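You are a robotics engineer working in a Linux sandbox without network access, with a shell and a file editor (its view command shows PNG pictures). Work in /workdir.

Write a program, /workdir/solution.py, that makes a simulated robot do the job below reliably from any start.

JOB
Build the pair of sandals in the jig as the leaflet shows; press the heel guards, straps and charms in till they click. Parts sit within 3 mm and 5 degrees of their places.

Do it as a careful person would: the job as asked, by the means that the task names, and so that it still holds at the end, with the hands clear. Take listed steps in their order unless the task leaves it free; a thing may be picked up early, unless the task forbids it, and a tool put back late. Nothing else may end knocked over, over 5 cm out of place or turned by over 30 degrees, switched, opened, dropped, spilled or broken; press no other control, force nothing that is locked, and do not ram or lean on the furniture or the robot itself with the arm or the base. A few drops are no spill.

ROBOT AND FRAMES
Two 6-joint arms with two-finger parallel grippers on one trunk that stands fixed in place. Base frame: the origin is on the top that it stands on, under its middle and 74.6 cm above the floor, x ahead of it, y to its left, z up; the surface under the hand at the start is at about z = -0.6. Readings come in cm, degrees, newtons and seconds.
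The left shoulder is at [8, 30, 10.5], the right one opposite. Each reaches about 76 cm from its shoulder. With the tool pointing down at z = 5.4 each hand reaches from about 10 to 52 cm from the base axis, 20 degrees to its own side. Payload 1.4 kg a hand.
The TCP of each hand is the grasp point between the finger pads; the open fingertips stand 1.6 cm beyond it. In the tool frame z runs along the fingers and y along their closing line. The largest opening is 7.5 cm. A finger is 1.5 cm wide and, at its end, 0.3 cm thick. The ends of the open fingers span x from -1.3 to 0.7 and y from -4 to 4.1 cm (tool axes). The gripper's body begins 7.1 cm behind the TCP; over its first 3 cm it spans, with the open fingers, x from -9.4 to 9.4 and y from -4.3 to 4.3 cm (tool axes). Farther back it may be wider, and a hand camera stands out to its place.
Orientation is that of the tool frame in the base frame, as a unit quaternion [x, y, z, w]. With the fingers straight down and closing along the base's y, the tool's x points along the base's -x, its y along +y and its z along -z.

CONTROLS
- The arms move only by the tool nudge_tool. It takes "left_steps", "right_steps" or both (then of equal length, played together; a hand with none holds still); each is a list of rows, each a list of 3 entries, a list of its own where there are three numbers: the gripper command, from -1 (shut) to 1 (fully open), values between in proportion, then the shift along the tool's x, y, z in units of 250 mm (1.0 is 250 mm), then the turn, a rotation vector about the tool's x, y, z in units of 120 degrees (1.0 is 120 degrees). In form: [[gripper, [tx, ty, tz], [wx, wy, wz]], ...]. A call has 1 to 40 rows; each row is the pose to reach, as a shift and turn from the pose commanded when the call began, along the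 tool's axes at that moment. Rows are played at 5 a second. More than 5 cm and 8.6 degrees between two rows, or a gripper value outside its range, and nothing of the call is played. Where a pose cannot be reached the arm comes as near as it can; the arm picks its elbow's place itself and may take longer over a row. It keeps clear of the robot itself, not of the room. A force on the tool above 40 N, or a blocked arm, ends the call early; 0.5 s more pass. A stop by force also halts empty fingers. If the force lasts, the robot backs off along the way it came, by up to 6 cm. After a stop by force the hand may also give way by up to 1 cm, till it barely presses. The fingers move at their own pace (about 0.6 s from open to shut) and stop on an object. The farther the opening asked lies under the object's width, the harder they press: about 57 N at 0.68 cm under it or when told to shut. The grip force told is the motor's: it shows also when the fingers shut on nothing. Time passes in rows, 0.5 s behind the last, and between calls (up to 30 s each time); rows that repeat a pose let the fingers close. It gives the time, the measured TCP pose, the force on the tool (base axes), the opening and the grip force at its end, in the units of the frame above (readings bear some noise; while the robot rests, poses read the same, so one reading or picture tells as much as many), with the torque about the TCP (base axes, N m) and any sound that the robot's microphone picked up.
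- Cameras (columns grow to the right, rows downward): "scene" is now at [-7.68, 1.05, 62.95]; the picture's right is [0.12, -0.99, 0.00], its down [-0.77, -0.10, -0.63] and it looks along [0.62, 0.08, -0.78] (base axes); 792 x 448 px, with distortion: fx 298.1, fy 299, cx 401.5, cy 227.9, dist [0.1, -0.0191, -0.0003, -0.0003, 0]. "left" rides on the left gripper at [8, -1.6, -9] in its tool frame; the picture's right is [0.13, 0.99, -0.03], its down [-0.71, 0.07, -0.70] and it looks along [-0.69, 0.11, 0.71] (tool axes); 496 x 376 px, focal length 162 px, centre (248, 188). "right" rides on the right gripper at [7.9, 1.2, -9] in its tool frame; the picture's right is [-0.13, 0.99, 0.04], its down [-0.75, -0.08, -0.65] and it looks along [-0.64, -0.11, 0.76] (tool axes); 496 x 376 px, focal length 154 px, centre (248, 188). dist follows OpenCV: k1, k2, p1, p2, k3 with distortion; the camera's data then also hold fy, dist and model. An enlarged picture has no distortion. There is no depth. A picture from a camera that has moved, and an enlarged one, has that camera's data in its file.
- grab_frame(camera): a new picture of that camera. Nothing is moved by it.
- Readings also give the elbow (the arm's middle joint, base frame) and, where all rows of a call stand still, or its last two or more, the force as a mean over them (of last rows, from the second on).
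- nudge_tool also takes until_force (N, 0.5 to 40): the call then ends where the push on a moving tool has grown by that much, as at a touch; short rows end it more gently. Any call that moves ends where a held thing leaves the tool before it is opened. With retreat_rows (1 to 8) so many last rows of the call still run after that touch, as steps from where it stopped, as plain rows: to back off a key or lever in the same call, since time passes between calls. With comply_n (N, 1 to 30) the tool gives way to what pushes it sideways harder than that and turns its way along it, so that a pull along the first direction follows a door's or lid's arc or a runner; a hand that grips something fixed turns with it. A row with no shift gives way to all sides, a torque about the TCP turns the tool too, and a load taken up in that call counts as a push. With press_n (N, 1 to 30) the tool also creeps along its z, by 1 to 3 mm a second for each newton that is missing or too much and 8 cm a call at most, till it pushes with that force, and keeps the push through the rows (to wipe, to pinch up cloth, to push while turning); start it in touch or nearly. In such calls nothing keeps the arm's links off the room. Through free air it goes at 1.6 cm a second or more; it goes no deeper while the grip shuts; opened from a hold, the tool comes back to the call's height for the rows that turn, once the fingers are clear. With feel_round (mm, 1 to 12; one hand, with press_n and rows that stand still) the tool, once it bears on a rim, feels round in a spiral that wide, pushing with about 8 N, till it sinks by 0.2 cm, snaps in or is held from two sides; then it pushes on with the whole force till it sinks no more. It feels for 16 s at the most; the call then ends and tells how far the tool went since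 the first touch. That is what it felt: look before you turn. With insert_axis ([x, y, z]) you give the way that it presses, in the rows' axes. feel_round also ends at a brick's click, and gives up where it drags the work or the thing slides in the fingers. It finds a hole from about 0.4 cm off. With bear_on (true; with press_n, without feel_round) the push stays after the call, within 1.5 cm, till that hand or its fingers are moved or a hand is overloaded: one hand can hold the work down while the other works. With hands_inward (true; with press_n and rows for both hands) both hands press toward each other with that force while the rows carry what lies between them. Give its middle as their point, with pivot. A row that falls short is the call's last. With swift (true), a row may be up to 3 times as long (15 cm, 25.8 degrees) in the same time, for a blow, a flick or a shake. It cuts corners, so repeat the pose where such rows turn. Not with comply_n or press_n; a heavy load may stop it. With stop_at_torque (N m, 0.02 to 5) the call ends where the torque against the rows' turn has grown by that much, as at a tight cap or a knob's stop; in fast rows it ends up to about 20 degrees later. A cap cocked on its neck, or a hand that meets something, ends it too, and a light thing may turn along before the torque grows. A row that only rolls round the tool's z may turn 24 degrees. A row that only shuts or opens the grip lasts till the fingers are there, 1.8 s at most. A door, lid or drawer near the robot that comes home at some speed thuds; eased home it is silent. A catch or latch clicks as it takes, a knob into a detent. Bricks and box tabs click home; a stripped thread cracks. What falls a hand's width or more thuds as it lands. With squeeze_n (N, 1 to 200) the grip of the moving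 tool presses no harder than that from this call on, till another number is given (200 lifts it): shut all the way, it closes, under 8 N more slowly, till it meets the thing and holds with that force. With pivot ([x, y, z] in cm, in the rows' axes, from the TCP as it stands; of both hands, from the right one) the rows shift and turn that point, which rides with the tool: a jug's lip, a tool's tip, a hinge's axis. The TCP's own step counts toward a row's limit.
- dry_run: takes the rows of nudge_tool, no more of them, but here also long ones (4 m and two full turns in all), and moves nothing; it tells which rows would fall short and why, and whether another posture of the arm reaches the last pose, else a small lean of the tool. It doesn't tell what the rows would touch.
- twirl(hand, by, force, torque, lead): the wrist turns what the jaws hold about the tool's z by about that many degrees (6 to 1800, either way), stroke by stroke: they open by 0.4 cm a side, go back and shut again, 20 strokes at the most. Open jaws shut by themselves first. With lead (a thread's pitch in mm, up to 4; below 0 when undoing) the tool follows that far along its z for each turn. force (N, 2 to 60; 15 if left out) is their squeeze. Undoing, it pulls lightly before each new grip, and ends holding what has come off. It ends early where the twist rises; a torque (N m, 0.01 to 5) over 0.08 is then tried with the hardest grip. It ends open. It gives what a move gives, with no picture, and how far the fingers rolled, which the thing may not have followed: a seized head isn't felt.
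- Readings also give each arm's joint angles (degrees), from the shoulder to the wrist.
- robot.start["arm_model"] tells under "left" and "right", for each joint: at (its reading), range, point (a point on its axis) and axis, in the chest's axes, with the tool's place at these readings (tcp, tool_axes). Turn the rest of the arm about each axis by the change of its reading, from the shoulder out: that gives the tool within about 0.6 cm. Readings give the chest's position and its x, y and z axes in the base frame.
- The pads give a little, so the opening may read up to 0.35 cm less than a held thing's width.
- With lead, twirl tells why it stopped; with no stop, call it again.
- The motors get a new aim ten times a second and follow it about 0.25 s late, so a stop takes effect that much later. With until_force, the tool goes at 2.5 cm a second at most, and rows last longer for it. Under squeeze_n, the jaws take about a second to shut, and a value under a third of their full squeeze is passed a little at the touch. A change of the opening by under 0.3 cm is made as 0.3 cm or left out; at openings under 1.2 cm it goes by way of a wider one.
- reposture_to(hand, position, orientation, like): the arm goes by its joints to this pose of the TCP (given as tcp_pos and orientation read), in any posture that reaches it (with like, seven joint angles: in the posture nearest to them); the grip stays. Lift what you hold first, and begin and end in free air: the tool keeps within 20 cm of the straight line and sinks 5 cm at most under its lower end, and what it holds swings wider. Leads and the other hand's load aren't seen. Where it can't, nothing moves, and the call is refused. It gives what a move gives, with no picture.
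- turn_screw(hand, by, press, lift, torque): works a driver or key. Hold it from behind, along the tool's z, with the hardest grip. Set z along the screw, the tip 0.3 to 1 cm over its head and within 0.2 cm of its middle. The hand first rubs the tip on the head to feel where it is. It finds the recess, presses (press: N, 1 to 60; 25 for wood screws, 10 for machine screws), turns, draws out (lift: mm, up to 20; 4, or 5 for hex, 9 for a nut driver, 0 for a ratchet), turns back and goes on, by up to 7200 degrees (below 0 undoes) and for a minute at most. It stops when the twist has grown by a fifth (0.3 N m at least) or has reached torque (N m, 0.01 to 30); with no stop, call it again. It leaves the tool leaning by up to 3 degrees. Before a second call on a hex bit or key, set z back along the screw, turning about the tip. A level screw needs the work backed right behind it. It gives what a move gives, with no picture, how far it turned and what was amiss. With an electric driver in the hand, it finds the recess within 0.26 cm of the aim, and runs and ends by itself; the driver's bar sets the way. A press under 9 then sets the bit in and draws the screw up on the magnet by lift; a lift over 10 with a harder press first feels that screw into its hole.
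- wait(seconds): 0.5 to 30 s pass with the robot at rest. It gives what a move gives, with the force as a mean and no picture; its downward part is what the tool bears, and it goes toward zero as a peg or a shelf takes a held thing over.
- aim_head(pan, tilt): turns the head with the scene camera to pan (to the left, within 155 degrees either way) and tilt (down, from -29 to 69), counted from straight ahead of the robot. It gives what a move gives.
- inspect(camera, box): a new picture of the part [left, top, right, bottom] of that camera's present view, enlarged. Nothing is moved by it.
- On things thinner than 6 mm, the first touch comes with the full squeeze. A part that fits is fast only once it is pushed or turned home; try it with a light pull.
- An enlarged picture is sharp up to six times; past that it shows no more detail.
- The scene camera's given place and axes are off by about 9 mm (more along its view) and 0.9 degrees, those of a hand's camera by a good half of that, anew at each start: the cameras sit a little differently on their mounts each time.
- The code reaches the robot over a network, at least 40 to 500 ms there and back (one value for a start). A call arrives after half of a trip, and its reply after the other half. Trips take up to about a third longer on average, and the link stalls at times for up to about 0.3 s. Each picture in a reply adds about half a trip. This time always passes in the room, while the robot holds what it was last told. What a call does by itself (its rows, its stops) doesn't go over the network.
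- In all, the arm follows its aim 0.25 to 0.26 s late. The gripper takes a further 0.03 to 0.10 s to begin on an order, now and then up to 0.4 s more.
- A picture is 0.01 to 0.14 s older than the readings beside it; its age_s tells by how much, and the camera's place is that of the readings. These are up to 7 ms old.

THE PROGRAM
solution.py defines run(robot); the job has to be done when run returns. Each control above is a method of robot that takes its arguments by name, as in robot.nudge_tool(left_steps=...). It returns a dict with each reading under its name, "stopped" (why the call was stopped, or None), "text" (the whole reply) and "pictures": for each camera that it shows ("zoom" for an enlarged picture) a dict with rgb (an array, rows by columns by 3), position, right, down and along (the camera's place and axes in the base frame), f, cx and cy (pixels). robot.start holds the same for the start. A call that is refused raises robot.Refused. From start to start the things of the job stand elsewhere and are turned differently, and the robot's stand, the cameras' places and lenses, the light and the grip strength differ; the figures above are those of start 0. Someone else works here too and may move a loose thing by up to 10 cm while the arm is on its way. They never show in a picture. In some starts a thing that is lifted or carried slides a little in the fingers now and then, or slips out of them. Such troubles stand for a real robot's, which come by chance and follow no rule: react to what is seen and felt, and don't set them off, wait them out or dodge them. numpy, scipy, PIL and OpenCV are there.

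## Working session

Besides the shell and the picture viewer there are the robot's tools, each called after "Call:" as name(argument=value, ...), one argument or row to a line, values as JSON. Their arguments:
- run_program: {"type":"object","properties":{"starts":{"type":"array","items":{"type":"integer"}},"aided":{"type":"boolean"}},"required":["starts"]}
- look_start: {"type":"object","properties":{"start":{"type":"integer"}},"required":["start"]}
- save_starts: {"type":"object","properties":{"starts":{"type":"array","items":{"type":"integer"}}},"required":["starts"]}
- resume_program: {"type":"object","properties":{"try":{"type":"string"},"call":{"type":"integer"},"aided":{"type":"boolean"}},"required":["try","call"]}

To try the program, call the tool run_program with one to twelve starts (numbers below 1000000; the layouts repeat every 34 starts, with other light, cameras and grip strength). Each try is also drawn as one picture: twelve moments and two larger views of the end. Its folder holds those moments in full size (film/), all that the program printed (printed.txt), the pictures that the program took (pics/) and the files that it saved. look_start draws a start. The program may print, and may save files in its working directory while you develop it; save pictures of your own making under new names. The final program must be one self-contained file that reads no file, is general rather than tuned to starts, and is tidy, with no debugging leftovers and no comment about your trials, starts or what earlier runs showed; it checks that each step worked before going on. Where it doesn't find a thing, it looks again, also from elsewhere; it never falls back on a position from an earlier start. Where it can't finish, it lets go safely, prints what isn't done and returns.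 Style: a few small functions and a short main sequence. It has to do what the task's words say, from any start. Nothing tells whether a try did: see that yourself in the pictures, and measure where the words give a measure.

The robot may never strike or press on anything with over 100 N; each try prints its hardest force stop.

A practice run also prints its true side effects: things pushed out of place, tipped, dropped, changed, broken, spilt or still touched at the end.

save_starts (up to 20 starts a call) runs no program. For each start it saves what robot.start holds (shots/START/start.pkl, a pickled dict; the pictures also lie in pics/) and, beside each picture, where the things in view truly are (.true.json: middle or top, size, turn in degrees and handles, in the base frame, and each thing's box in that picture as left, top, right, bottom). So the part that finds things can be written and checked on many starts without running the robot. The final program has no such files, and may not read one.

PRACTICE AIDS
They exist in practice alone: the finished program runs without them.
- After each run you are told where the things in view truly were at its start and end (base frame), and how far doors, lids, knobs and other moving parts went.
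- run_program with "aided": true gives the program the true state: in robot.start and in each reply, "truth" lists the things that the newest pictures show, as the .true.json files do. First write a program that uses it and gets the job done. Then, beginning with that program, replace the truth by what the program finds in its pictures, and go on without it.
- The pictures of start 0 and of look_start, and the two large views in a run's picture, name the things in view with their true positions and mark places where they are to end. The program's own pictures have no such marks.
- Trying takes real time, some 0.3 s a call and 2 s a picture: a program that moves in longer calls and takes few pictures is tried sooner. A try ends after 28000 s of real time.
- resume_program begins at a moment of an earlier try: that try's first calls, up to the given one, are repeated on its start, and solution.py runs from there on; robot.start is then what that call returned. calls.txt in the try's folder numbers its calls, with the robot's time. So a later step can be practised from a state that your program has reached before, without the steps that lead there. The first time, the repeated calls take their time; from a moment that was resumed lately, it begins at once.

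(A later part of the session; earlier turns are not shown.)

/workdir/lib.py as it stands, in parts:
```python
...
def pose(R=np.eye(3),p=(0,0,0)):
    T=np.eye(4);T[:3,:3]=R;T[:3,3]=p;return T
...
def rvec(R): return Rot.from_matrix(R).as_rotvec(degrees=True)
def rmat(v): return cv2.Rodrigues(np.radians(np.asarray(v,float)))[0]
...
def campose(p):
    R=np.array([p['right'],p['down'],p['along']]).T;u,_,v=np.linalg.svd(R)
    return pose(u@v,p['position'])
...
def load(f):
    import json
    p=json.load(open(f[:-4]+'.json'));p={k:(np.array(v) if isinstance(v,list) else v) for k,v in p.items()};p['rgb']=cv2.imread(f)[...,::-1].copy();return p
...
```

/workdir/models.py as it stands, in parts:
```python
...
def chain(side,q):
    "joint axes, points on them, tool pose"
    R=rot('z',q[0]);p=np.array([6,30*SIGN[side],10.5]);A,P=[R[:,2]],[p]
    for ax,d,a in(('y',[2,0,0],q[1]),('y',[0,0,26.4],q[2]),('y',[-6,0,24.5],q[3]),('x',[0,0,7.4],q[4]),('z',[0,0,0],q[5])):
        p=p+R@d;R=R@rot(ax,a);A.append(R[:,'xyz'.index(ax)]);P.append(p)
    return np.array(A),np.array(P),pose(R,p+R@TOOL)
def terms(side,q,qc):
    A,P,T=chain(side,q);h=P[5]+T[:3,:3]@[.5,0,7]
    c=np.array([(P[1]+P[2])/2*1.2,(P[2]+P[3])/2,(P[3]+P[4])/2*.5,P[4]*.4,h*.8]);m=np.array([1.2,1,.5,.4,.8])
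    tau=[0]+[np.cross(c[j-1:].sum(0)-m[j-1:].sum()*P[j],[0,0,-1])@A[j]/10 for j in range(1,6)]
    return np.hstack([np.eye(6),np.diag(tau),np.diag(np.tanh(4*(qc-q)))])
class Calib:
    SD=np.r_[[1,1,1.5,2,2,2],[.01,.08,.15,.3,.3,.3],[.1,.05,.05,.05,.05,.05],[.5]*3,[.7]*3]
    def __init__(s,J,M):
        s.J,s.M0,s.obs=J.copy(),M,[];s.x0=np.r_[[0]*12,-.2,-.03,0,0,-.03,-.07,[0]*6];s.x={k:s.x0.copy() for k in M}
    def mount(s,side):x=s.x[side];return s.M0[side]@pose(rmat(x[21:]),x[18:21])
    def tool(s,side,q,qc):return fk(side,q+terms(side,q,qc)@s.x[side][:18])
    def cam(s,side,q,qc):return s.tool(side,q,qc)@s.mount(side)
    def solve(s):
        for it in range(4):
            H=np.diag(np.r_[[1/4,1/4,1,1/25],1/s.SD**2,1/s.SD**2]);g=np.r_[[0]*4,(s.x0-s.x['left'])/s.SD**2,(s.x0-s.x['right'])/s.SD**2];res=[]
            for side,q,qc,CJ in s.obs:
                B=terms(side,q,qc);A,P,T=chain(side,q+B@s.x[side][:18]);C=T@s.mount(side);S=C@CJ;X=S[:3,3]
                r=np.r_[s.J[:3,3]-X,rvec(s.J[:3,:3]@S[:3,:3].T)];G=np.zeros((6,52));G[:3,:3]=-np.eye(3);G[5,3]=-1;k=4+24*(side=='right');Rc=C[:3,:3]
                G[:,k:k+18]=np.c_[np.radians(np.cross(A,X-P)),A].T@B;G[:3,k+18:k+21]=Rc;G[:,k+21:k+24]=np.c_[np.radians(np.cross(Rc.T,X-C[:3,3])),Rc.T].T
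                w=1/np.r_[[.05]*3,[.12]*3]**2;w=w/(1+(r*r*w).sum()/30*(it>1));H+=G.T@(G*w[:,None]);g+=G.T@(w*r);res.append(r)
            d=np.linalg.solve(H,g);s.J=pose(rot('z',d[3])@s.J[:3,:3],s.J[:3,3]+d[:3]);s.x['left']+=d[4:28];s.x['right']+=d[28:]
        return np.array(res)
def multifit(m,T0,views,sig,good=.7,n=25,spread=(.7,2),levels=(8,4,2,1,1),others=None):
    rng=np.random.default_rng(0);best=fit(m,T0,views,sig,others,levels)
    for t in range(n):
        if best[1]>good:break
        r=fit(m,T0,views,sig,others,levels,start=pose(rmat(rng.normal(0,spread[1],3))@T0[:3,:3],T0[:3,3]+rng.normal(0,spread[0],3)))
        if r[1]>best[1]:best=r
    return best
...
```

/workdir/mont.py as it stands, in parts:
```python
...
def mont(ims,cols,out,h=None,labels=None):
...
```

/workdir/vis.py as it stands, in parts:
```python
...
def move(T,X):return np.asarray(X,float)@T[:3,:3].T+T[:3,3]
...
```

```bash
cd /workdir && cat solution.py t3.py t4.py t5.py t6.py mont.py; cat shots/0/pics/000_scene.true.json | head -c 3000
```

```text
import sys,os,time,pickle
sys.path.insert(0,'/workdir')
from lib import *
def run(robot):
    rng=np.random.default_rng(1);t0=time.time()
    arms={s:Arm(robot,s) for s in SIGN}
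    P={s:robot.start['pictures'][s] for s in arms};M={s:mount(robot,s) for s in arms}
    J,_=rough_jig(robot.start['pictures']['scene']);data=[]
    def park(s):safe_move(arms[s],pose(rot('z',60*SIGN[s])@DOWN,[20,54*SIGN[s],12]))
    def snap(tag,side,X,size):
        A=arms[side];r=zoom(robot,side,cam_now(A,M[side],P[side]),X,size)
        data.append(dict(tag=tag,side=side,pic=r['pictures']['zoom'],T={s:arms[s].T for s in arms},qc={s:ik(s,arms[s].C) for s in arms},w={s:arms[s].r[s+'_grip_width'] for s in arms}))
    def shoot(tag,side,X,size,dist=16,views=((0,89.5),(0,55),(90,55),(180,55),(270,55),(45,35),(135,35),(225,35),(315,35))):
        A=arms[side]
        for az,el in views:
            T=viewpose(side,M[side],X,az,el,dist+(2 if el<40 else 0),5.3,A.q,up=(20,32))
            if T is None or T[0,3]>52:continue
            safe_move(A,T,z=9);snap(tag,side,X,size)
    park('right')
    for side in SIGN:
        A=arms[side];n=0
        for tries in range(20000):
            if n>=16:break
            T=pose(rmat([*rng.normal(0,18,2),0])@rot('z',rng.uniform(-180,180))@DOWN,J[:3,3]+[rng.uniform(-16,5),rng.uniform(-14,14),rng.uniform(7,15)])
            if margin(side,ik(side,T))<4 or T[2,2]>-.8:continue
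            c=inv(T@M[side])@J[:,3]
            if abs(c[0]/c[2])>.5 or not -.6<c[1]/c[2]<-.1 or c[2]<0:continue
            n+=1;safe_move(A,T,z=10);snap('jig',side,J[:3,3],34)
        if side=='left':
            shoot('soleR',side,[39.2,42.5,1],10);shoot('soleR',side,[31.8,38.5,1],10);shoot('soleR',side,[35.5,40.5,1],20,22,((0,89.5),(90,60),(200,60),(300,60)))
            shoot('strap',side,[33.3,15.5,2],9,18);shoot('bedL',side,[20.2,20.3,0],18,20);shoot('cloud',side,[45.8,10,0],4);shoot('round',side,[41.9,19.6,0],5)
        else:
            shoot('guard',side,[33.8,-26.8,.5],8);shoot('ball',side,[38.1,-14.3,.5],4);shoot('star',side,[21.1,-10.3,.1],4);shoot('heart',side,[23.9,-16.1,.1],4)
            shoot('green',side,[48,-13.8,.1],4);shoot('square',side,[46.6,-20.1,0],6);shoot('flower',side,[60.1,-26.5,1],4,18);shoot('rack',side,[53,-2,1],24,22)
        park(side)
    L,R=arms['left'],arms['right']
    safe_move(R,pose(DOWN,[33,-8,11]))
    safe_move(L,pose(rot('z',-90)@rot('y',-35)@DOWN,[33,13,14]))
    for g in (1,-1):
        for yaw in (-60,-20,0,25,60,90,130):
            R.jmove(pose(rot('z',yaw)@DOWN,[33,-8,9]),grip=g);R.play([R.C]*2)
            snap('finger','left',(R.T@[-1,0,-2,1])[:3],14)
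        snap('own','right',R.T[:3,3],11)
    R.play([R.C]*5,grip=-.5);snap('own','right',R.T[:3,3],6)
    pickle.dump(dict(data=data,J=J,M=M),open('data.pkl','wb'))
    print(time.time()-t0,len(data))
from vis import *
import pickle
from scipy.optimize import least_squares
_,out=pickle.load(open('jigfit2.pkl','rb'))
def lever(q,side='left'):
    "gravity moment arms about each joint for unit masses at elbow, wrist, hand"
    b=np.array([6,30*SIGN[side],10.5]);R1=rot('z',q[0])
    p2=np.array([2.,0,0]);p3=p2+rot('y',q[1])@[0,0,L1];p4=p3+rot('y',q[1]+q[2]+A2)@[0,0,L2];Ra=rot('y',q[1]+q[2]+q[3]);p5=p4+Ra@[0,0,7.4]
    R5=Ra@rot('x',q[4]);R6=R5@rot('z',q[5]);h=p5+R6@[.5,0,7];g=np.array([0,0,-1.])
    ms=[((p2+p3)/2,1.2,1),((p3+p4)/2,1.,2),((p4+p5)/2,.5,3),(p5,.4,4),(h,.8,5)]
    ax=[None,(p2,[0,1,0]),(p3,[0,1,0]),(p4,[0,1,0]),(p5,Ra[:,0]),(p5,R5[:,2])]
    return np.array([0]+[sum(m*np.cross(c-ax[j][0],g)@ax[j][1] for c,m,k in ms if k>=j) for j in range(1,6)])/10
for s in (0,6,7,12):
    d=pickle.load(open(f'runs/010_start{s}/data.pkl','rb'));rows=[]
    for k,(side,pic,T,qc) in enumerate(d['data']):
        if side!='scene' and (s,k) in out and out[s,k][1]>.7:
            q=ik(side,campose(pic)@inv(d['M'][side]));rows.append((side,q,qc,inv(campose(pic))@out[s,k][0],lever(q)))
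    for name,use in(('none',''),('off','o'),('off+mount','om'),('+flex','omf'),('+lash g','omfg'),('+lash dir','omfd'),('all','omfgd'),('+sin','omfgs')):
        def res(x,pr=True):
            J=pose(rmat(x[3:6])@d['J'][:3,:3],d['J'][:3,3]+x[:3]);r=[]
            for side,q,qc,CJ,tau in rows:
                y=x[6:].reshape(2,7,6)[int(side=='right')]
                dq=y[0]*('o' in use)+y[2]*tau*('f' in use)+y[3]*np.tanh(tau*10)*('g' in use)+y[4]*np.tanh((qc-q)*4)*('d' in use)+(y[5]*np.sin(np.radians(q))+y[6]*np.cos(np.radians(q)))*('s' in use)
                M=d['M'][side]@pose(rmat(y[1,3:]*('m' in use)),y[1,:3]*('m' in use))
                F=fk(side,q+dq);E=inv(F)@J@inv(CJ)@inv(M);r.append(np.r_[E[:3,3]*10,rvec(E[:3,:3])*5])
            r=np.array(r)
            return np.r_[r.ravel(),x[6:]/3] if pr else r
        x=least_squares(res,np.zeros(6+84),method='lm').x;r=res(x,False)
        print(s,len(rows),name,'mm',r[:,:3].std(0),'deg',r[:,3:].std(0)/5)
        if name=='all':print(x[:6]);print(np.hstack(x[6:].reshape(2,7,6)[:,:5]))
    if s==6:break
from models import *
from mont import mont
np.set_printoptions(precision=3)
D,cal=geo()
def arc(r,a0,a1,n,cy=0):
    a=np.radians(np.linspace(a0,a1,n));return np.c_[r*np.cos(a),cy+r*np.sin(a)]
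def run(tag,make,P,T0,sig=(1,1,1,3,3,3),rounds=5,sel=None,good=.6,spread=(.3,1.5),levels=(8,4,2,1,1),starts=None,fixed=None):
    names=list(P);p0=np.array([P[k][0] for k in names]);ps=np.array([P[k][1] for k in names])
    mk=lambda p,like:make(like=like,**dict(zip(names,p)))
    m=mk(p0,None);obs=[]
    for k,e in enumerate([e for e in D if e['tag']==tag]):
        if sel and k not in sel:continue
        T,sc=max((multifit(m,t,[e['v']],sig,good,spread=spread,levels=levels,n=12) for t in (starts or [T0])),key=lambda r:r[1]);obs.append([T,[e['v']],sig])
    p,sd=bundle(mk,p0,obs,rounds,ps);m=mk(p,None)
    print({k:round(float(x),3) for k,x in zip(names,p)});sc=[]
    for o in obs:o[0],s=fit(m,o[0],o[1],sig,levels=(2,1,1));sc.append(s)
    print(np.array(sc));return p,m,obs
def show(m,obs,cols=3,n=6,scale=1,out='v/a.png'):
    mont([draw(o[1][0],[(m,o[0])],scale)[...,::-1].copy() for o in obs[:n]],cols,out)
toe=np.array([(2.1,6.8),(1.5,7.4),(.8,7.8),(-.1,7.97),(-1,7.8),(-1.8,7.4)]);tn=unit(toe-[0,5.3])
def sole(like,sh,cx,cy,w,so,s0,s1,ym,wh,yh,ro,ri,yc,ya,yb,d,pr,py,qw,qh,qr,qy,pd,H,**t):
    o=grow(smooth(POCKET,54)-[cx,cy],-sh)
    side=np.array([(wh,yh),(w,ym),(w,s0),(so,s0),(so,s1),(w,s1)]);a=np.degrees(np.arcsin((yc-yh)/ro))
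    rec=np.vstack([side,[(w,ya)],toe+tn*np.array(list(t.values()))[:,None],[(-w,yb)],mirror(side),arc(ro,180+a,360-a,11,yc)])
    return Mesh([prism(o,-H,0),cavity(rec,-d,0),cavity(circle(pr,20,(0,py)),-d-pd,-d),cavity(rounded(qw,qh,qr)+[0,qy],-d-pd,-d),
        skin(ring(arc(ri-.01,200,340,9,yc),-d),ring(arc(ri,200,340,9,yc),-d),ring(arc(ri,200,340,9,yc),-d-.9))[:,::-1]],.3,like,keep=lambda P:(P[:,2]>-d-pd-.01)|(P[:,2]<-H+.01))
if __name__=='__main__':
  P=dict(sh=(.09,1e-3),cx=(5.02,.1),cy=(0,.1),w=(2.5,.1),so=(2.95,.1),s0=(1.37,.1),s1=(5.45,.1),ym=(-1.5,.2),wh=(2.1,.1),yh=(-5.9,.1),ro=(2.6,.1),ri=(2.15,.1),yc=(-5.55,.1),ya=(6.1,.2),yb=(6.6,.2),d=(.6,.2),pr=(1.58,.1),py=(-5.5,.1),qw=(3.55,.1),qh=(3.15,.1),qr=(.9,.2),qy=(3.25,.1),pd=(.8,.2),H=(2.1,.2),**{f't{i}':(0,.1) for i in range(6)})
  P['cx']=(5.02,.02);P['cy']=(0,.02)
  F=pose(rot('z',-61),[35.6,40.5,1.3])
  p,m,obs=run('soleR',sole,P,F,rounds=7);show(m,[obs[i] for i in(0,2,4,6,7,10)]);print(m.V.min(0),m.V.max(0));print(toe+tn*p[-6:,None]);print(np.array([o[0][:3,3] for o in obs]).T)
from t4 import *
import sys
def bed(like,w,ym,wh,yc,ya,yb,H,**t):
    o=np.vstack([[(w,ym),(w,ya)],toe+tn*np.array(list(t.values()))[:,None],[(-w,yb),(-w,ym)],arc(wh,186,354,13,yc)])
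    return Mesh([prism(mirror(o),-H,0)],.3,like)
def cushion(like,r,H,c):
    o=circle(r,20);return Mesh([loft(ring(o,-H),ring(o,-c),ring(grow(o,-c),0))],.1,like)
def square(like,w,h,r,H,c):
    o=rounded(w,h,r);return Mesh([loft(ring(o,-H),ring(o,-c),ring(grow(o,-c),0))],.1,like)
def guard(like,ro,ri,a,H,ch,co,ci,n=12):
    sec=np.array([(ri,H),(ro,H),(ro,ch),(ro-co,0),(ri+ci,0),(ri,ch)])
    return Mesh([loft(*[np.c_[sec[:,0]*np.cos(t),sec[:,0]*np.sin(t),sec[:,1]] for t in np.radians(np.linspace(180+a,360-a,n+1))])],.15,like)
def strap(like,w,t,L,Lt,zt,H,rx,rz,hr,hp,tt,ty,hy):
    a=np.radians(np.linspace(0,90,7));half=np.vstack([[(w,zt)],np.c_[w-rx+rx*np.cos(a),H-rz+rz*np.sin(a)]]);out=np.vstack([half,mirror(half)])
    n=np.vstack([[(1,0)],np.c_[np.cos(a),np.sin(a)]]);inn=out-t*np.vstack([n,mirror(n)])
    S=[loft(*[np.array([(o[0],-L/2,o[1]),(o[0],L/2,o[1]),(i[0],L/2,i[1]),(i[0],-L/2,i[1])]) for o,i in zip(out,inn)])]
    for s in(1,-1):S.append(prism(rounded(tt,Lt,.01,2)+[s*(w-tt/2-.001),ty],0,zt+.001))
    S+=[cavity(circle(hr,12,(0,y+hy)),H-t,H) for y in(-hp,0,hp)]
    return Mesh(S,.2,like,keep=lambda P:abs(P[:,2]-zt-.001)>1e-4)
if __name__=='__main__':
  ims=[]
  def add(m,obs,idx):ims.extend(draw(obs[i][1][0],[(m,obs[i][0])])[...,::-1].copy() for i in idx);print(m.V.min(0),m.V.max(0),np.array([o[0][:3,3] for o in obs]).mean(0))
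  P=dict(w=(2.47,.1),ym=(-1.53,.2),wh=(2.1,.1),yc=(-5.62,.01),ya=(6.1,.2),yb=(6.6,.2),H=(.9,.1),**{f't{i}':(0,.1) for i in range(6)});P['w']=(2.47,.002)
  p,m,obs=run('bedL',bed,P,pose(rot('z',94),[20.2,20.3,.2]));add(m,obs,[3]);print(toe+tn*p[-6:,None])
  p,m,obs=run('round',cushion,dict(r=(1.5,.001),H=(.8,.1),c=(.05,.05)),pose(rot('z',24),[42.2,19.6,0]),(.5,.5,.5,1,1,1));add(m,obs,[2])
  p,m,obs=run('square',square,dict(w=(3.4,.001),h=(3,.05),r=(.8,.2),H=(.8,.1),c=(.05,.05)),pose(rot('z',140),[43.3,-29.5,.2]),(.5,.5,.5,1,1,5)) if 0 else (p,m,obs)
  p,m,obs=run('strap',strap,dict(w=(2.9,.002),t=(.3,.1),L=(5.6,.1),Lt=(3.9,.2),zt=(1,.2),H=(4.6,.1),rx=(1.7,.3),rz=(1.7,.3),hr=(.26,.1),hp=(1.8,.2),tt=(.29,.05)),pose(rot('z',85),[33.7,15.2,-.7]),rounds=8);add(m,obs,[0,1,3,4])
  c=pose(p=[0,1.47,-1.8])
  st=[pose(rot('z',134+k)@rot('x',90),[34,-27.2,.6])@c for k in(0,180)]
  p,m,obs=run('guard',guard,dict(ro=(2.52,.05),ri=(2.23,.05),a=(11,3),H=(3.6,.002),ch=(.2,.1),co=(.08,.05),ci=(.08,.05)),st[0],starts=st,rounds=7,good=.8);add(m,obs,[0,1,3]);print([rvec(o[0][:3,:3]@rot('x',-90))[2] for o in obs])
  mont(ims,3,'v/a.png')
from t5 import *
best=None
for ty in(.35,-.35):
  p,m,obs=run('strap',strap,dict(w=(2.9,.05),t=(.37,.1),L=(5.6,.002),Lt=(3.9,.2),zt=(1,.2),H=(4.6,.1),rx=(2,.3),rz=(1.9,.3),hr=(.27,.1),hp=(1.9,.2),tt=(.3,.05),ty=(ty,.2),hy=(0,.1)),pose(rot('z',85),[33.7,15.3,-.7]),rounds=6)
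G=[e for e in D if e['tag']=='guard']
ims=[cv2.resize(e['v'].rgb[40:340,90:410,::-1],None,fx=1.6,fy=1.6,interpolation=cv2.INTER_CUBIC) for e in G]
ims.append(cv2.resize(load('runs/008_start0/pics/039_zoom.png')['rgb'][10:310,100:420,::-1],None,fx=1.6,fy=1.6,interpolation=cv2.INTER_CUBIC))
mont([(255*(i/255)**.7).astype('uint8') for i in ims],3,'v/a.png')
import sys,cv2,numpy as np
def mont(ims,cols,out,h=None,labels=None):
    ims=[cv2.imread(i) if isinstance(i,str) else i for i in ims]
    h=h or max(i.shape[0] for i in ims)
    ims=[cv2.resize(i,(int(i.shape[1]*h/i.shape[0]),h),interpolation=cv2.INTER_AREA if h<i.shape[0] else cv2.INTER_CUBIC) for i in ims]
    if labels:
        for i,l in zip(ims,labels):cv2.putText(i,str(l),(3,14),0,.45,(0,0,0),3);cv2.putText(i,str(l),(3,14),0,.45,(0,255,255),1)
    rows=[np.hstack(ims[k:k+cols]) for k in range(0,len(ims),cols)]
    W=max(r.shape[1] for r in rows)
    cv2.imwrite(out,np.vstack([np.pad(r,((0,0),(0,W-r.shape[1]),(0,0))) for r in rows]))
if __name__=='__main__':
    g=float(sys.argv[3]);fs=sys.argv[4:]
    mont([(255*(cv2.imread(f)/255)**g).astype('uint8') for f in fs],int(sys.argv[1]),'v/a.png',int(sys.argv[2]),[f.split('/')[-1][:-4] for f in fs])
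{"time_s": 0.0, "things": [{"name": "left-foot sandal sole", "centre": [42.6, -45.7, 0.5], "size": [7.0, 17.0, 2.1], "yaw": -108.0, "tilt": 0, "foot_top_z": [-0.6, 1.5], "box": [594, 219, 630, 277]}, {"name": "round heel cushion", "centre": [41.9, 19.6, -0.2], "size": [3.0, 3.0, 0.8], "yaw": 24.0, "tilt": 0, "foot_top_z": [-0.6, 0.2], "box": [350, 222, 362, 231]}, {"name": "square toe cushion", "centre": [21.4, 4.5, -0.2], "size": [3.4, 3.0, 0.8], "yaw": 162.0, "tilt": 0, "foot_top_z": [-0.6, 0.2], "box": [394, 294, 410, 310]}, {"name": "left-foot footbed", "centre": [20.2, 20.3, -0.1], "size": [4.9, 15.6, 0.9], "yaw": 94.0, "tilt": 0, "foot_top_z": [-0.6, 0.3], "box": [314, 269, 346, 336]}, {"name": "right-foot sandal sole", "centre": [35.5, 40.5, 0.5], "size": [7.0, 17.0, 2.1], "yaw": -61.0, "tilt": 0, "foot_top_z": [-0.6, 1.5], "box": [253, 211, 288, 266]}, {"name": "round heel cushion", "centre": [38.9, -17.7, -0.2], "size": [3.0, 3.0, 0.8], "yaw": -42.0, "tilt": 0, "foot_top_z": [-0.6, 0.2], "box": [488, 243, 501, 254]}, {"name": "square toe cushion", "centre": [46.6, -20.1, -0.2], "size": [3.4, 3.0, 0.8], "yaw": 146.0, "tilt": 0, "foot_top_z": [-0.6, 0.2], "box": [495, 220, 509, 232]}, {"name": "right-foot footbed", "centre": [58.6, -26.1, -0.1], "size": [4.9, 15.6, 0.9], "yaw": 175.0, "tilt": 0, "foot_top_z": [-0.6, 0.3], "box": [492, 187, 541, 207]}, {"name": "orange heel guard", "centre": [33.8, -26.8, 0.5], "size": [5.0, 2.1, 3.6], "yaw": 134.0, "tilt": 90, "foot_top_z": [-0.6, 1.6], "box": [525, 255, 551, 277]}, {"name": "orange sandal strap", "centre": [33.3, 15.5, 1.7], "size": [5.8, 5.6, 4.6], "yaw": 85.0, "tilt": 0, "foot_top_z": [-0.6, 4.0], "box": [349, 234, 378, 265]}, {"name": "yellow star charm", "centre": [21.1, -10.3, 0.1], "size": [1.7, 1.6, 1.4],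 "yaw": -25.0, "tilt": 0, "foot_top_z": [-0.6, 0.8], "box": [465, 305, 473, 314]}, {"name": "blue ball charm", "centre": [38.1, -14.3, 0.5], "size": [1.6, 1.6, 1.4], "yaw": 117.0, "tilt": 23, "foot_top_z": [-0.5, 1.6], "box": [480, 244, 487, 251]}, {"name": "white cloud charm", "centre": [45.8, 10.0, 0.0], "size": [1.8, 1.1, 1.4], "yaw": 38.0, "tilt": 90, "foot_top_z": [-0.6, 0.6], "box": [390, 215, 396, 222]}, {"name": "teal heel guard", "centre": [15.2, -7.8, 0.5], "size": [5.0, 2.1, 3.6], "yaw": -8.0, "tilt": 90, "foot_top_z": [-0.6, 1.6], "box": [447, 319, 468, 348]}, {"name": "teal sandal strap", "centre": [17.3, -31.9, 1.7], "size": [5.8, 5.6, 4.6], "yaw": -153.0, "tilt": 0, "foot_top_z": [-0.6, 4.0], "box": [558, 319, 601, 361]}, {"name": "purple flower charm", "centre": [60.1, -26.5, 1.0], "size": [1.5, 1.5, 1.4], "yaw": 105.0, "tilt": 0, "foot_top_z": [0.3, 1.7], "box": [518, 187, 525, 192]}]}
```

View /workdir/start0/pics/000_scene.png

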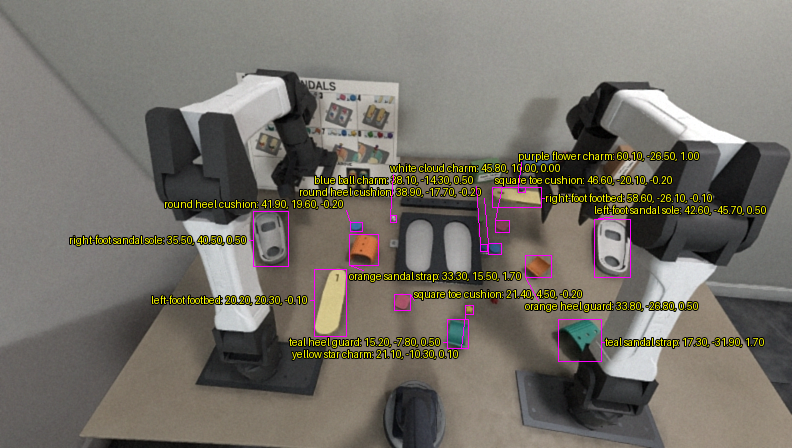

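```bash
cd /workdir && python3 mont.py 2 447 0.8 runs/005_start0/pics/00[3-8]_zoom.png && python3 -c "
import cv2;print(cv2.imread('v/a.png').shape)"
```

```text
(1341, 1584, 3)
```

View /workdir/v/a.png

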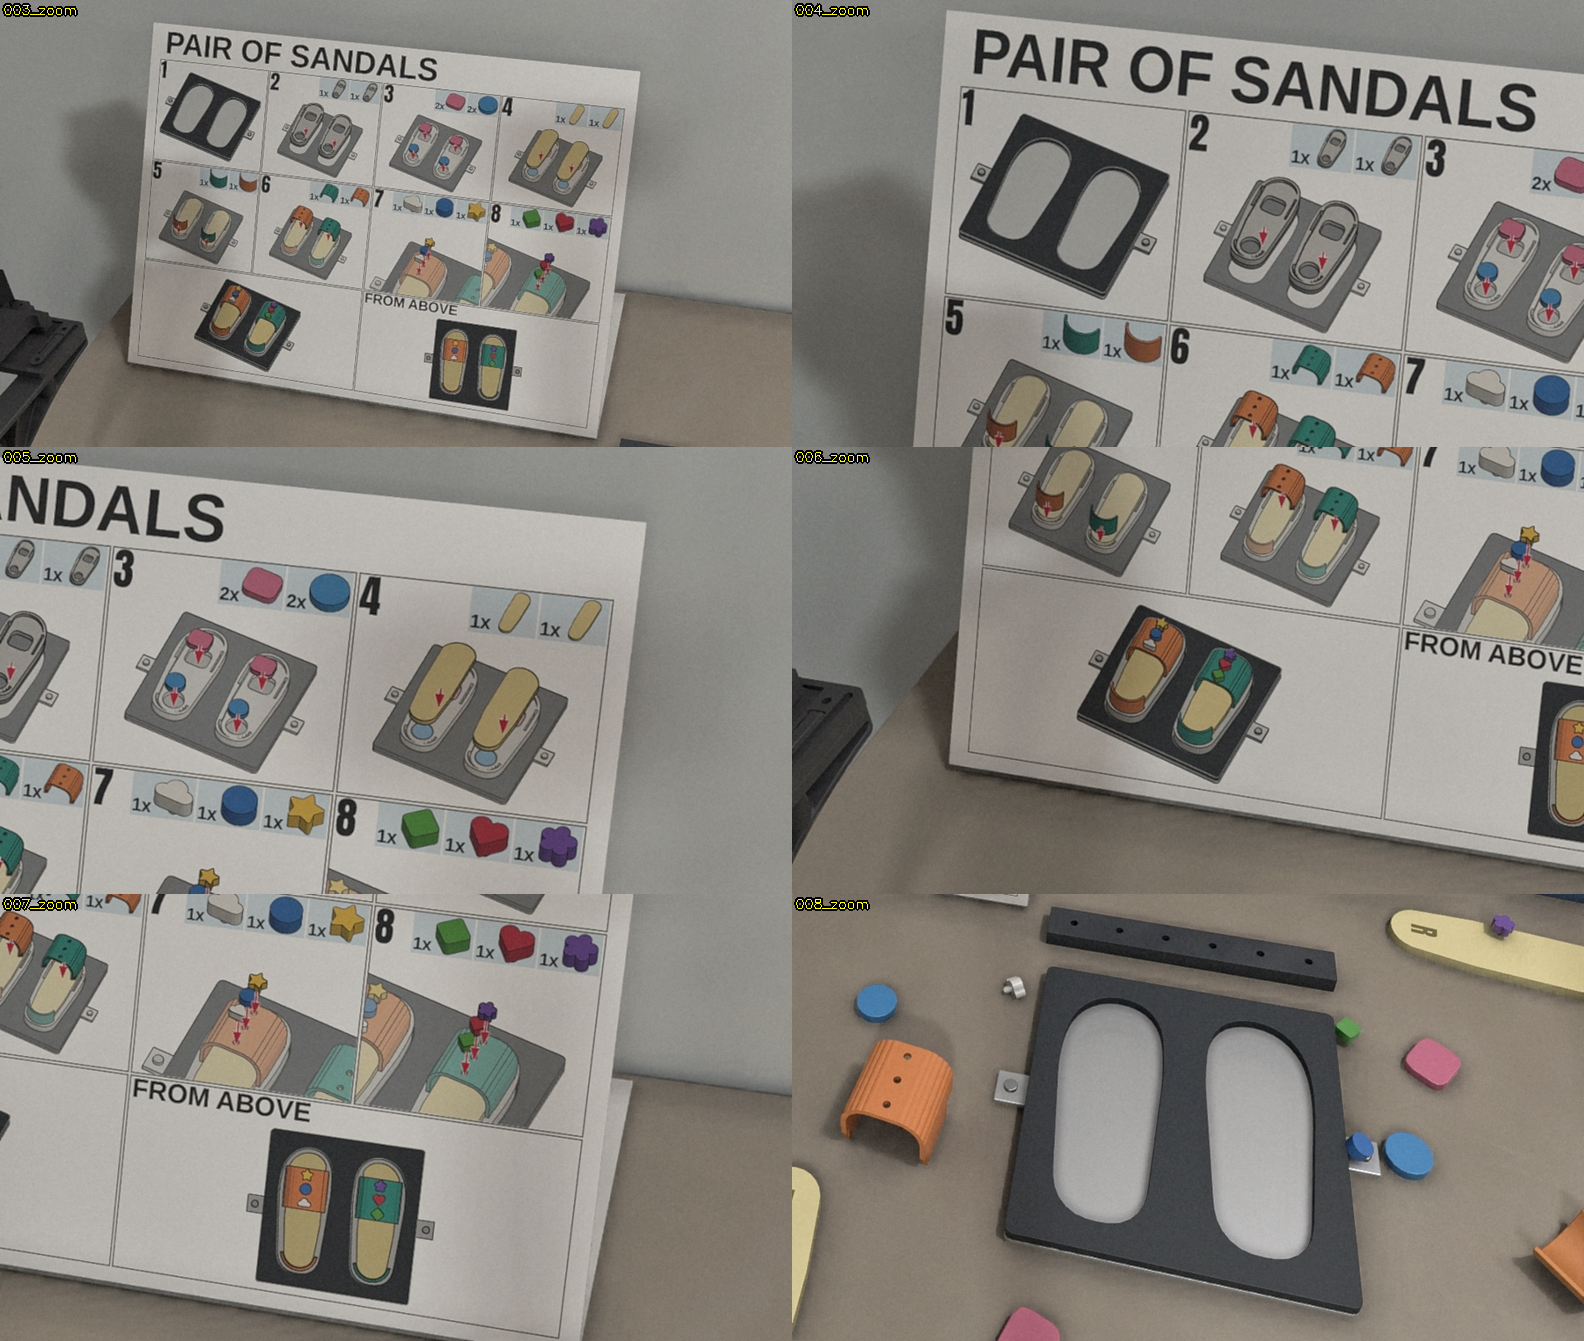

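```bash
cd /workdir && cat > t7.py <<'E'
from models import *
import pickle
from scipy.optimize import least_squares
_,out=pickle.load(open('jigfit2.pkl','rb'))
def fkx(side,q,e):
    # e: dict of extra terms
    R=rmat([*e['bt'],0])@rot('z',q[0]);p=np.array([6,30*SIGN[side],10.5])+e['bp']
    p=p+R@[2,0,0];R=R@rot('y',q[1])@rot('z',e['roll'][0])
    p=p+R@[0,0,26.4+e['len'][0]];R=R@rot('y',q[2])
    p=p+R@[-6,0,24.5+e['len'][1]];R=R@rot('y',q[3])
    p=p+R@[0,0,7.4+e['len'][2]];R=R@rot('x',q[4])@rot('z',q[5])
    return pose(R,p+R@TOOL)
SZ=dict(off=6,mount=6,flex=6,lash=6,bt=2,bp=3,roll=1,len=3,gain=6,grav=6,sin=6,cos=6)
for s in (0,6,7,12):
    d=pickle.load(open(f'runs/010_start{s}/data.pkl','rb'));rows=[]
    for k,(side,pic,T,qc) in enumerate(d['data']):
        if side!='scene' and (s,k) in out and out[s,k][1]>.7:
            q=ik(side,campose(pic)@inv(d['M'][side]));B=terms(side,q,qc);rows.append((side,q,np.diag(B[:,12:]),inv(campose(pic))@out[s,k][0],np.diag(B[:,6:12])))
    for extra in ([],['tilt'],['scale'],['bt'],['bp'],['roll'],['len'],['gain'],['grav'],['sin','cos'],['scale','roll']):
        use=['off','mount','flex','lash']+[e for e in extra if e in SZ];n=sum(SZ[u] for u in use)
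        def un(x):
            e={k:np.zeros(v) for k,v in SZ.items()};i=0
            for u in use:e[u]=x[i:i+SZ[u]];i+=SZ[u]
            return e
        def res(x,pr=True):
            J=pose(rmat(x[3:6]*['tilt' in extra,'tilt' in extra,1])@d['J'][:3,:3],d['J'][:3,3]+x[:3]);r=[];E_={sd:un(x[8+n*i:8+n*i+n]) for i,sd in enumerate(SIGN)}
            for side,q,sg,CJ,tau in rows:
                e=E_[side];CJ=CJ.copy();CJ[:3,3]*=1+x[6+(side=='right')]/100*('scale' in extra)
                dq=e['off']+e['flex']*tau+e['lash']*sg+e['gain']*q/50+e['grav']*np.tanh(tau*10)+e['sin']*np.sin(np.radians(q))+e['cos']*np.cos(np.radians(q))
                M=d['M'][side]@pose(rmat(e['mount'][3:]),e['mount'][:3])
                E=inv(J)@fkx(side,q+dq,e)@M@CJ;r.append(np.r_[E[:3,3]*10,rvec(E[:3,:3])*5])
            r=np.array(r)
            return np.r_[r.ravel(),x[3:]/4] if pr else r
        x=least_squares(res,np.zeros(8+2*n),method='lm',max_nfev=600).x;r=res(x,False)
        print(s,len(rows),extra,'mm',r[:,:3].std(0),'deg',r[:,3:].std(0)/5,'J',d['J'][:3,3]+x[:3],x[3:8],*[un(x[8+n*i:8+n*i+n])[u] for u in extra if u in SZ and SZ[u]<4 for i in(0,1)])
    if s==6:break
E
time python3 t7.py; for s in 0 6; do python3 -c "
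import json;t=json.load(open('shots/$s/pics/000_scene.true.json'))['things'];print(t[0]['foot_top_z'])"; done
```

```text
0 45 [] mm [1.08 0.79 1.3 ] deg [0.11 0.25 0.18] J [38.3  -3.64  0.39] [ 0.    0.   -2.03  0.    0.  ]
0 45 ['tilt'] mm [0.45 0.44 0.31] deg [0.1  0.11 0.09] J [37.62 -3.68 -0.33] [-0.26  1.71 -1.98  0.    0.  ]
0 45 ['scale'] mm [1.   0.82 1.3 ] deg [0.11 0.25 0.18] J [38.38 -3.55  0.29] [ 0.    0.   -1.94  0.23  1.04]
0 45 ['bt'] mm [0.48 0.43 0.32] deg [0.09 0.1  0.09] J [37.92 -3.6   0.65] [ 0.    0.   -1.94  0.    0.  ] [ 0.31 -1.72] [ 0.07 -1.53]
0 45 ['bp'] mm [1.01 0.77 1.26] deg [0.11 0.23 0.18] J [38.25 -3.34  0.7 ] [ 0.    0.   -1.34  0.    0.  ] [-0.45 -0.33  0.43] [ 0.45  0.33 -0.43]
0 45 ['roll'] mm [1.08 0.78 1.3 ] deg [0.11 0.25 0.18] J [38.31 -3.63  0.39] [ 0.    0.   -2.01  0.    0.  ] [-0.09] [-0.38]
0 45 ['len'] mm [1.07 0.78 1.29] deg [0.1  0.25 0.18] J [38.3  -3.93  0.41] [ 0.    0.   -2.29  0.    0.  ] [ 0.03  0.3  -0.19] [-0.07  0.05  0.34]
0 45 ['gain'] mm [0.89 0.79 1.3 ] deg [0.1  0.24 0.19] J [38.32 -3.72  0.5 ] [ 0.    0.   -2.12  0.    0.  ]
0 45 ['grav'] mm [0.87 0.69 1.33] deg [0.09 0.24 0.18] J [38.28 -3.69  0.23] [ 0.   0.  -2.1  0.   0. ]
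0 45 ['sin', 'cos'] mm [0.87 0.63 1.24] deg [0.1  0.22 0.19] J [38.33 -3.79  0.49] [ 0.    0.   -2.18  0.    0.  ]
0 45 ['scale', 'roll'] mm [0.99 0.82 1.3 ] deg [0.11 0.24 0.18] J [38.39 -3.54  0.29] [ 0.    0.   -1.93  0.23  1.05] [-0.09] [-0.4]
6 44 [] mm [0.73 0.58 0.97] deg [0.11 0.15 0.15] J [37.12  2.82  0.94] [0.   0.   1.03 0.   0.  ]
6 44 ['tilt'] mm [0.46 0.43 0.44] deg [0.13 0.1  0.09] J [36.68  2.83  0.36] [0.16 1.05 0.95 0.   0.  ]
6 44 ['scale'] mm [0.73 0.57 0.97] deg [0.11 0.15 0.15] J [37.12  2.82  0.94] [ 0.    0.    1.03 -0.03 -0.02]
6 44 ['bt'] mm [0.46 0.44 0.44] deg [0.12 0.1  0.09] J [36.87  2.79  0.9 ] [0.   0.   0.94 0.   0.  ] [-0.27 -1.17] [-0.06 -1.09]
6 44 ['bp'] mm [0.72 0.58 0.97] deg [0.11 0.15 0.15] J [37.15  2.57  0.91] [0.   0.   0.53 0.   0.  ] [ 0.27  0.03 -0.08] [-0.27 -0.03  0.08]
6 44 ['roll'] mm [0.72 0.54 0.96] deg [0.1  0.15 0.15] J [37.12  2.82  0.95] [0.   0.   1.03 0.   0.  ] [0.21] [-0.29]
6 44 ['len'] mm [0.71 0.57 0.98] deg [0.11 0.15 0.15] J [37.09  2.81  0.96] [0.   0.   1.01 0.   0.  ] [ 0.03 -0.08 -0.01] [ 0.01 -0.11  0.03]
6 44 ['gain'] mm [0.73 0.53 0.97] deg [0.12 0.14 0.14] J [37.13  2.8   0.92] [0.   0.   1.02 0.   0.  ]
6 44 ['grav'] mm [0.73 0.49 0.94] deg [0.11 0.15 0.15] J [37.13  2.87  0.92] [0.   0.   1.06 0.   0.  ]
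6 44 ['sin', 'cos'] mm [0.7  0.49 0.94] deg [0.12 0.14 0.13] J [37.1   2.82  0.99] [0.   0.   1.01 0.   0.  ]
6 44 ['scale', 'roll'] mm [0.72 0.54 0.96] deg [0.1  0.15 0.15] J [37.12  2.82  0.95] [ 0.    0.    1.03 -0.01 -0.02] [0.21] [-0.29]
[-0.6, 1.5]
[-0.7, 1.4]
real	0m53.264s
user	0m52.955s
sys	0m0.102s
```

```bash
cd /workdir && python3 - <<'E'
import re
s=open('models.py').read()
a=s.index('class Calib:');b=s.index('def multifit')
s=s[:a]+'''class Calib:
    SD=np.r_[[1,1,1.5,2,2,2],[.01,.08,.15,.3,.3,.3],[.1,.05,.05,.05,.05,.05],[.5]*3,[.7]*3,.4,1.2]
    def __init__(s,J,M):
        s.J,s.M0,s.obs=J.copy(),M,[];s.x0=np.r_[[0]*12,-.2,-.03,0,0,-.03,-.07,[0]*8];s.x={k:s.x0.copy() for k in M}
    def mount(s,side):x=s.x[side];return s.M0[side]@pose(rmat(x[21:24]),x[18:21])
    def base(s,side):
        b=np.array([6,30*SIGN[side],10.5]);R=rmat([*s.x[side][24:],0]);return pose(R,b-R@b)
    def tool(s,side,q,qc):return s.base(side)@fk(side,q+terms(side,q,qc)@s.x[side][:18])
    def cam(s,side,q,qc):return s.tool(side,q,qc)@s.mount(side)
    def solve(s):
        for it in range(4):
            H=np.diag(np.r_[[1/4,1/4,1,1/25],1/s.SD**2,1/s.SD**2]);g=np.r_[[0]*4,(s.x0-s.x['left'])/s.SD**2,(s.x0-s.x['right'])/s.SD**2];res=[]
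            for side,q,qc,CJ in s.obs:
                B=terms(side,q,qc);A,P,T=chain(side,q+B@s.x[side][:18]);b=s.base(side);A,P=A@b[:3,:3].T,move(b,P);C=b@T@s.mount(side);S=C@CJ;X=S[:3,3]
                r=np.r_[s.J[:3,3]-X,rvec(s.J[:3,:3]@S[:3,:3].T)];G=np.zeros((6,56));G[:3,:3]=-np.eye(3);G[5,3]=-1;k=4+26*(side=='right');Rc=C[:3,:3]
                tw=lambda A,P:np.c_[np.radians(np.cross(A,X-P)),A].T
                G[:,k:k+18]=tw(A,P)@B;G[:3,k+18:k+21]=Rc;G[:,k+21:k+24]=tw(Rc.T,C[:3,3]);G[:,k+24:k+26]=tw(np.eye(3)[:2],P[0])
                w=1/np.r_[[.05]*3,[.12]*3]**2;w=w/(1+(r*r*w).sum()/30*(it>1));H+=G.T@(G*w[:,None]);g+=G.T@(w*r);res.append(r)
            d=np.linalg.solve(H,g);s.J=pose(rot('z',d[3])@s.J[:3,:3],s.J[:3,3]+d[:3]);s.x['left']+=d[4:30];s.x['right']+=d[30:]
        return np.array(res)
'''+s[b:]
open('models.py','w').write(s)
E
rm runs/011_start0/data.pkl.cal; cat > t8.py <<'E'
from t4 import *
ims=[]
for tag in('ball','star','heart','green','cloud','flower'):
    G=[e for e in D if e['tag']==tag];print(tag,len(G))
    for e in G[:9]:
        ims.append(cv2.resize((255*(e['v'].rgb[68:308,128:368,::-1]/255)**.7).astype('uint8'),(170,170),interpolation=cv2.INTER_AREA))
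    ims+=[ims[0]*0]*(9-len(G))
mont(ims,9,'v/a.png')
E
python3 t8.py
```

```text
32 [0.06  0.063 0.03  0.136 0.101 0.117] [[ 0.02   1.     0.    37.978]
 [-1.     0.02   0.    -3.555]
 [ 0.     0.     1.     0.829]
 [ 0.     0.     0.     1.   ]] {'left': array([-0.016,  0.567, -0.008, -0.682,  2.059,  1.396,  0.   ,  0.043, -0.054,  0.341,  0.379, -0.024, -0.133, -0.001,  0.016,  0.013, -0.002, -0.096,  0.271,
       -0.02 , -0.138, -0.401, -0.617, -0.544,  0.531, -1.359]), 'right': array([-0.032,  0.272,  0.03 ,  0.132,  1.162, -1.33 ,  0.   ,  0.035,  0.036,  0.426,  0.213, -0.002, -0.179, -0.033, -0.033,  0.028, -0.031, -0.025, -0.375,
        0.032,  0.638, -0.367,  0.087,  0.105, -0.197, -1.141])}
ball 5
star 5
heart 5
green 4
cloud 4
flower 0
```

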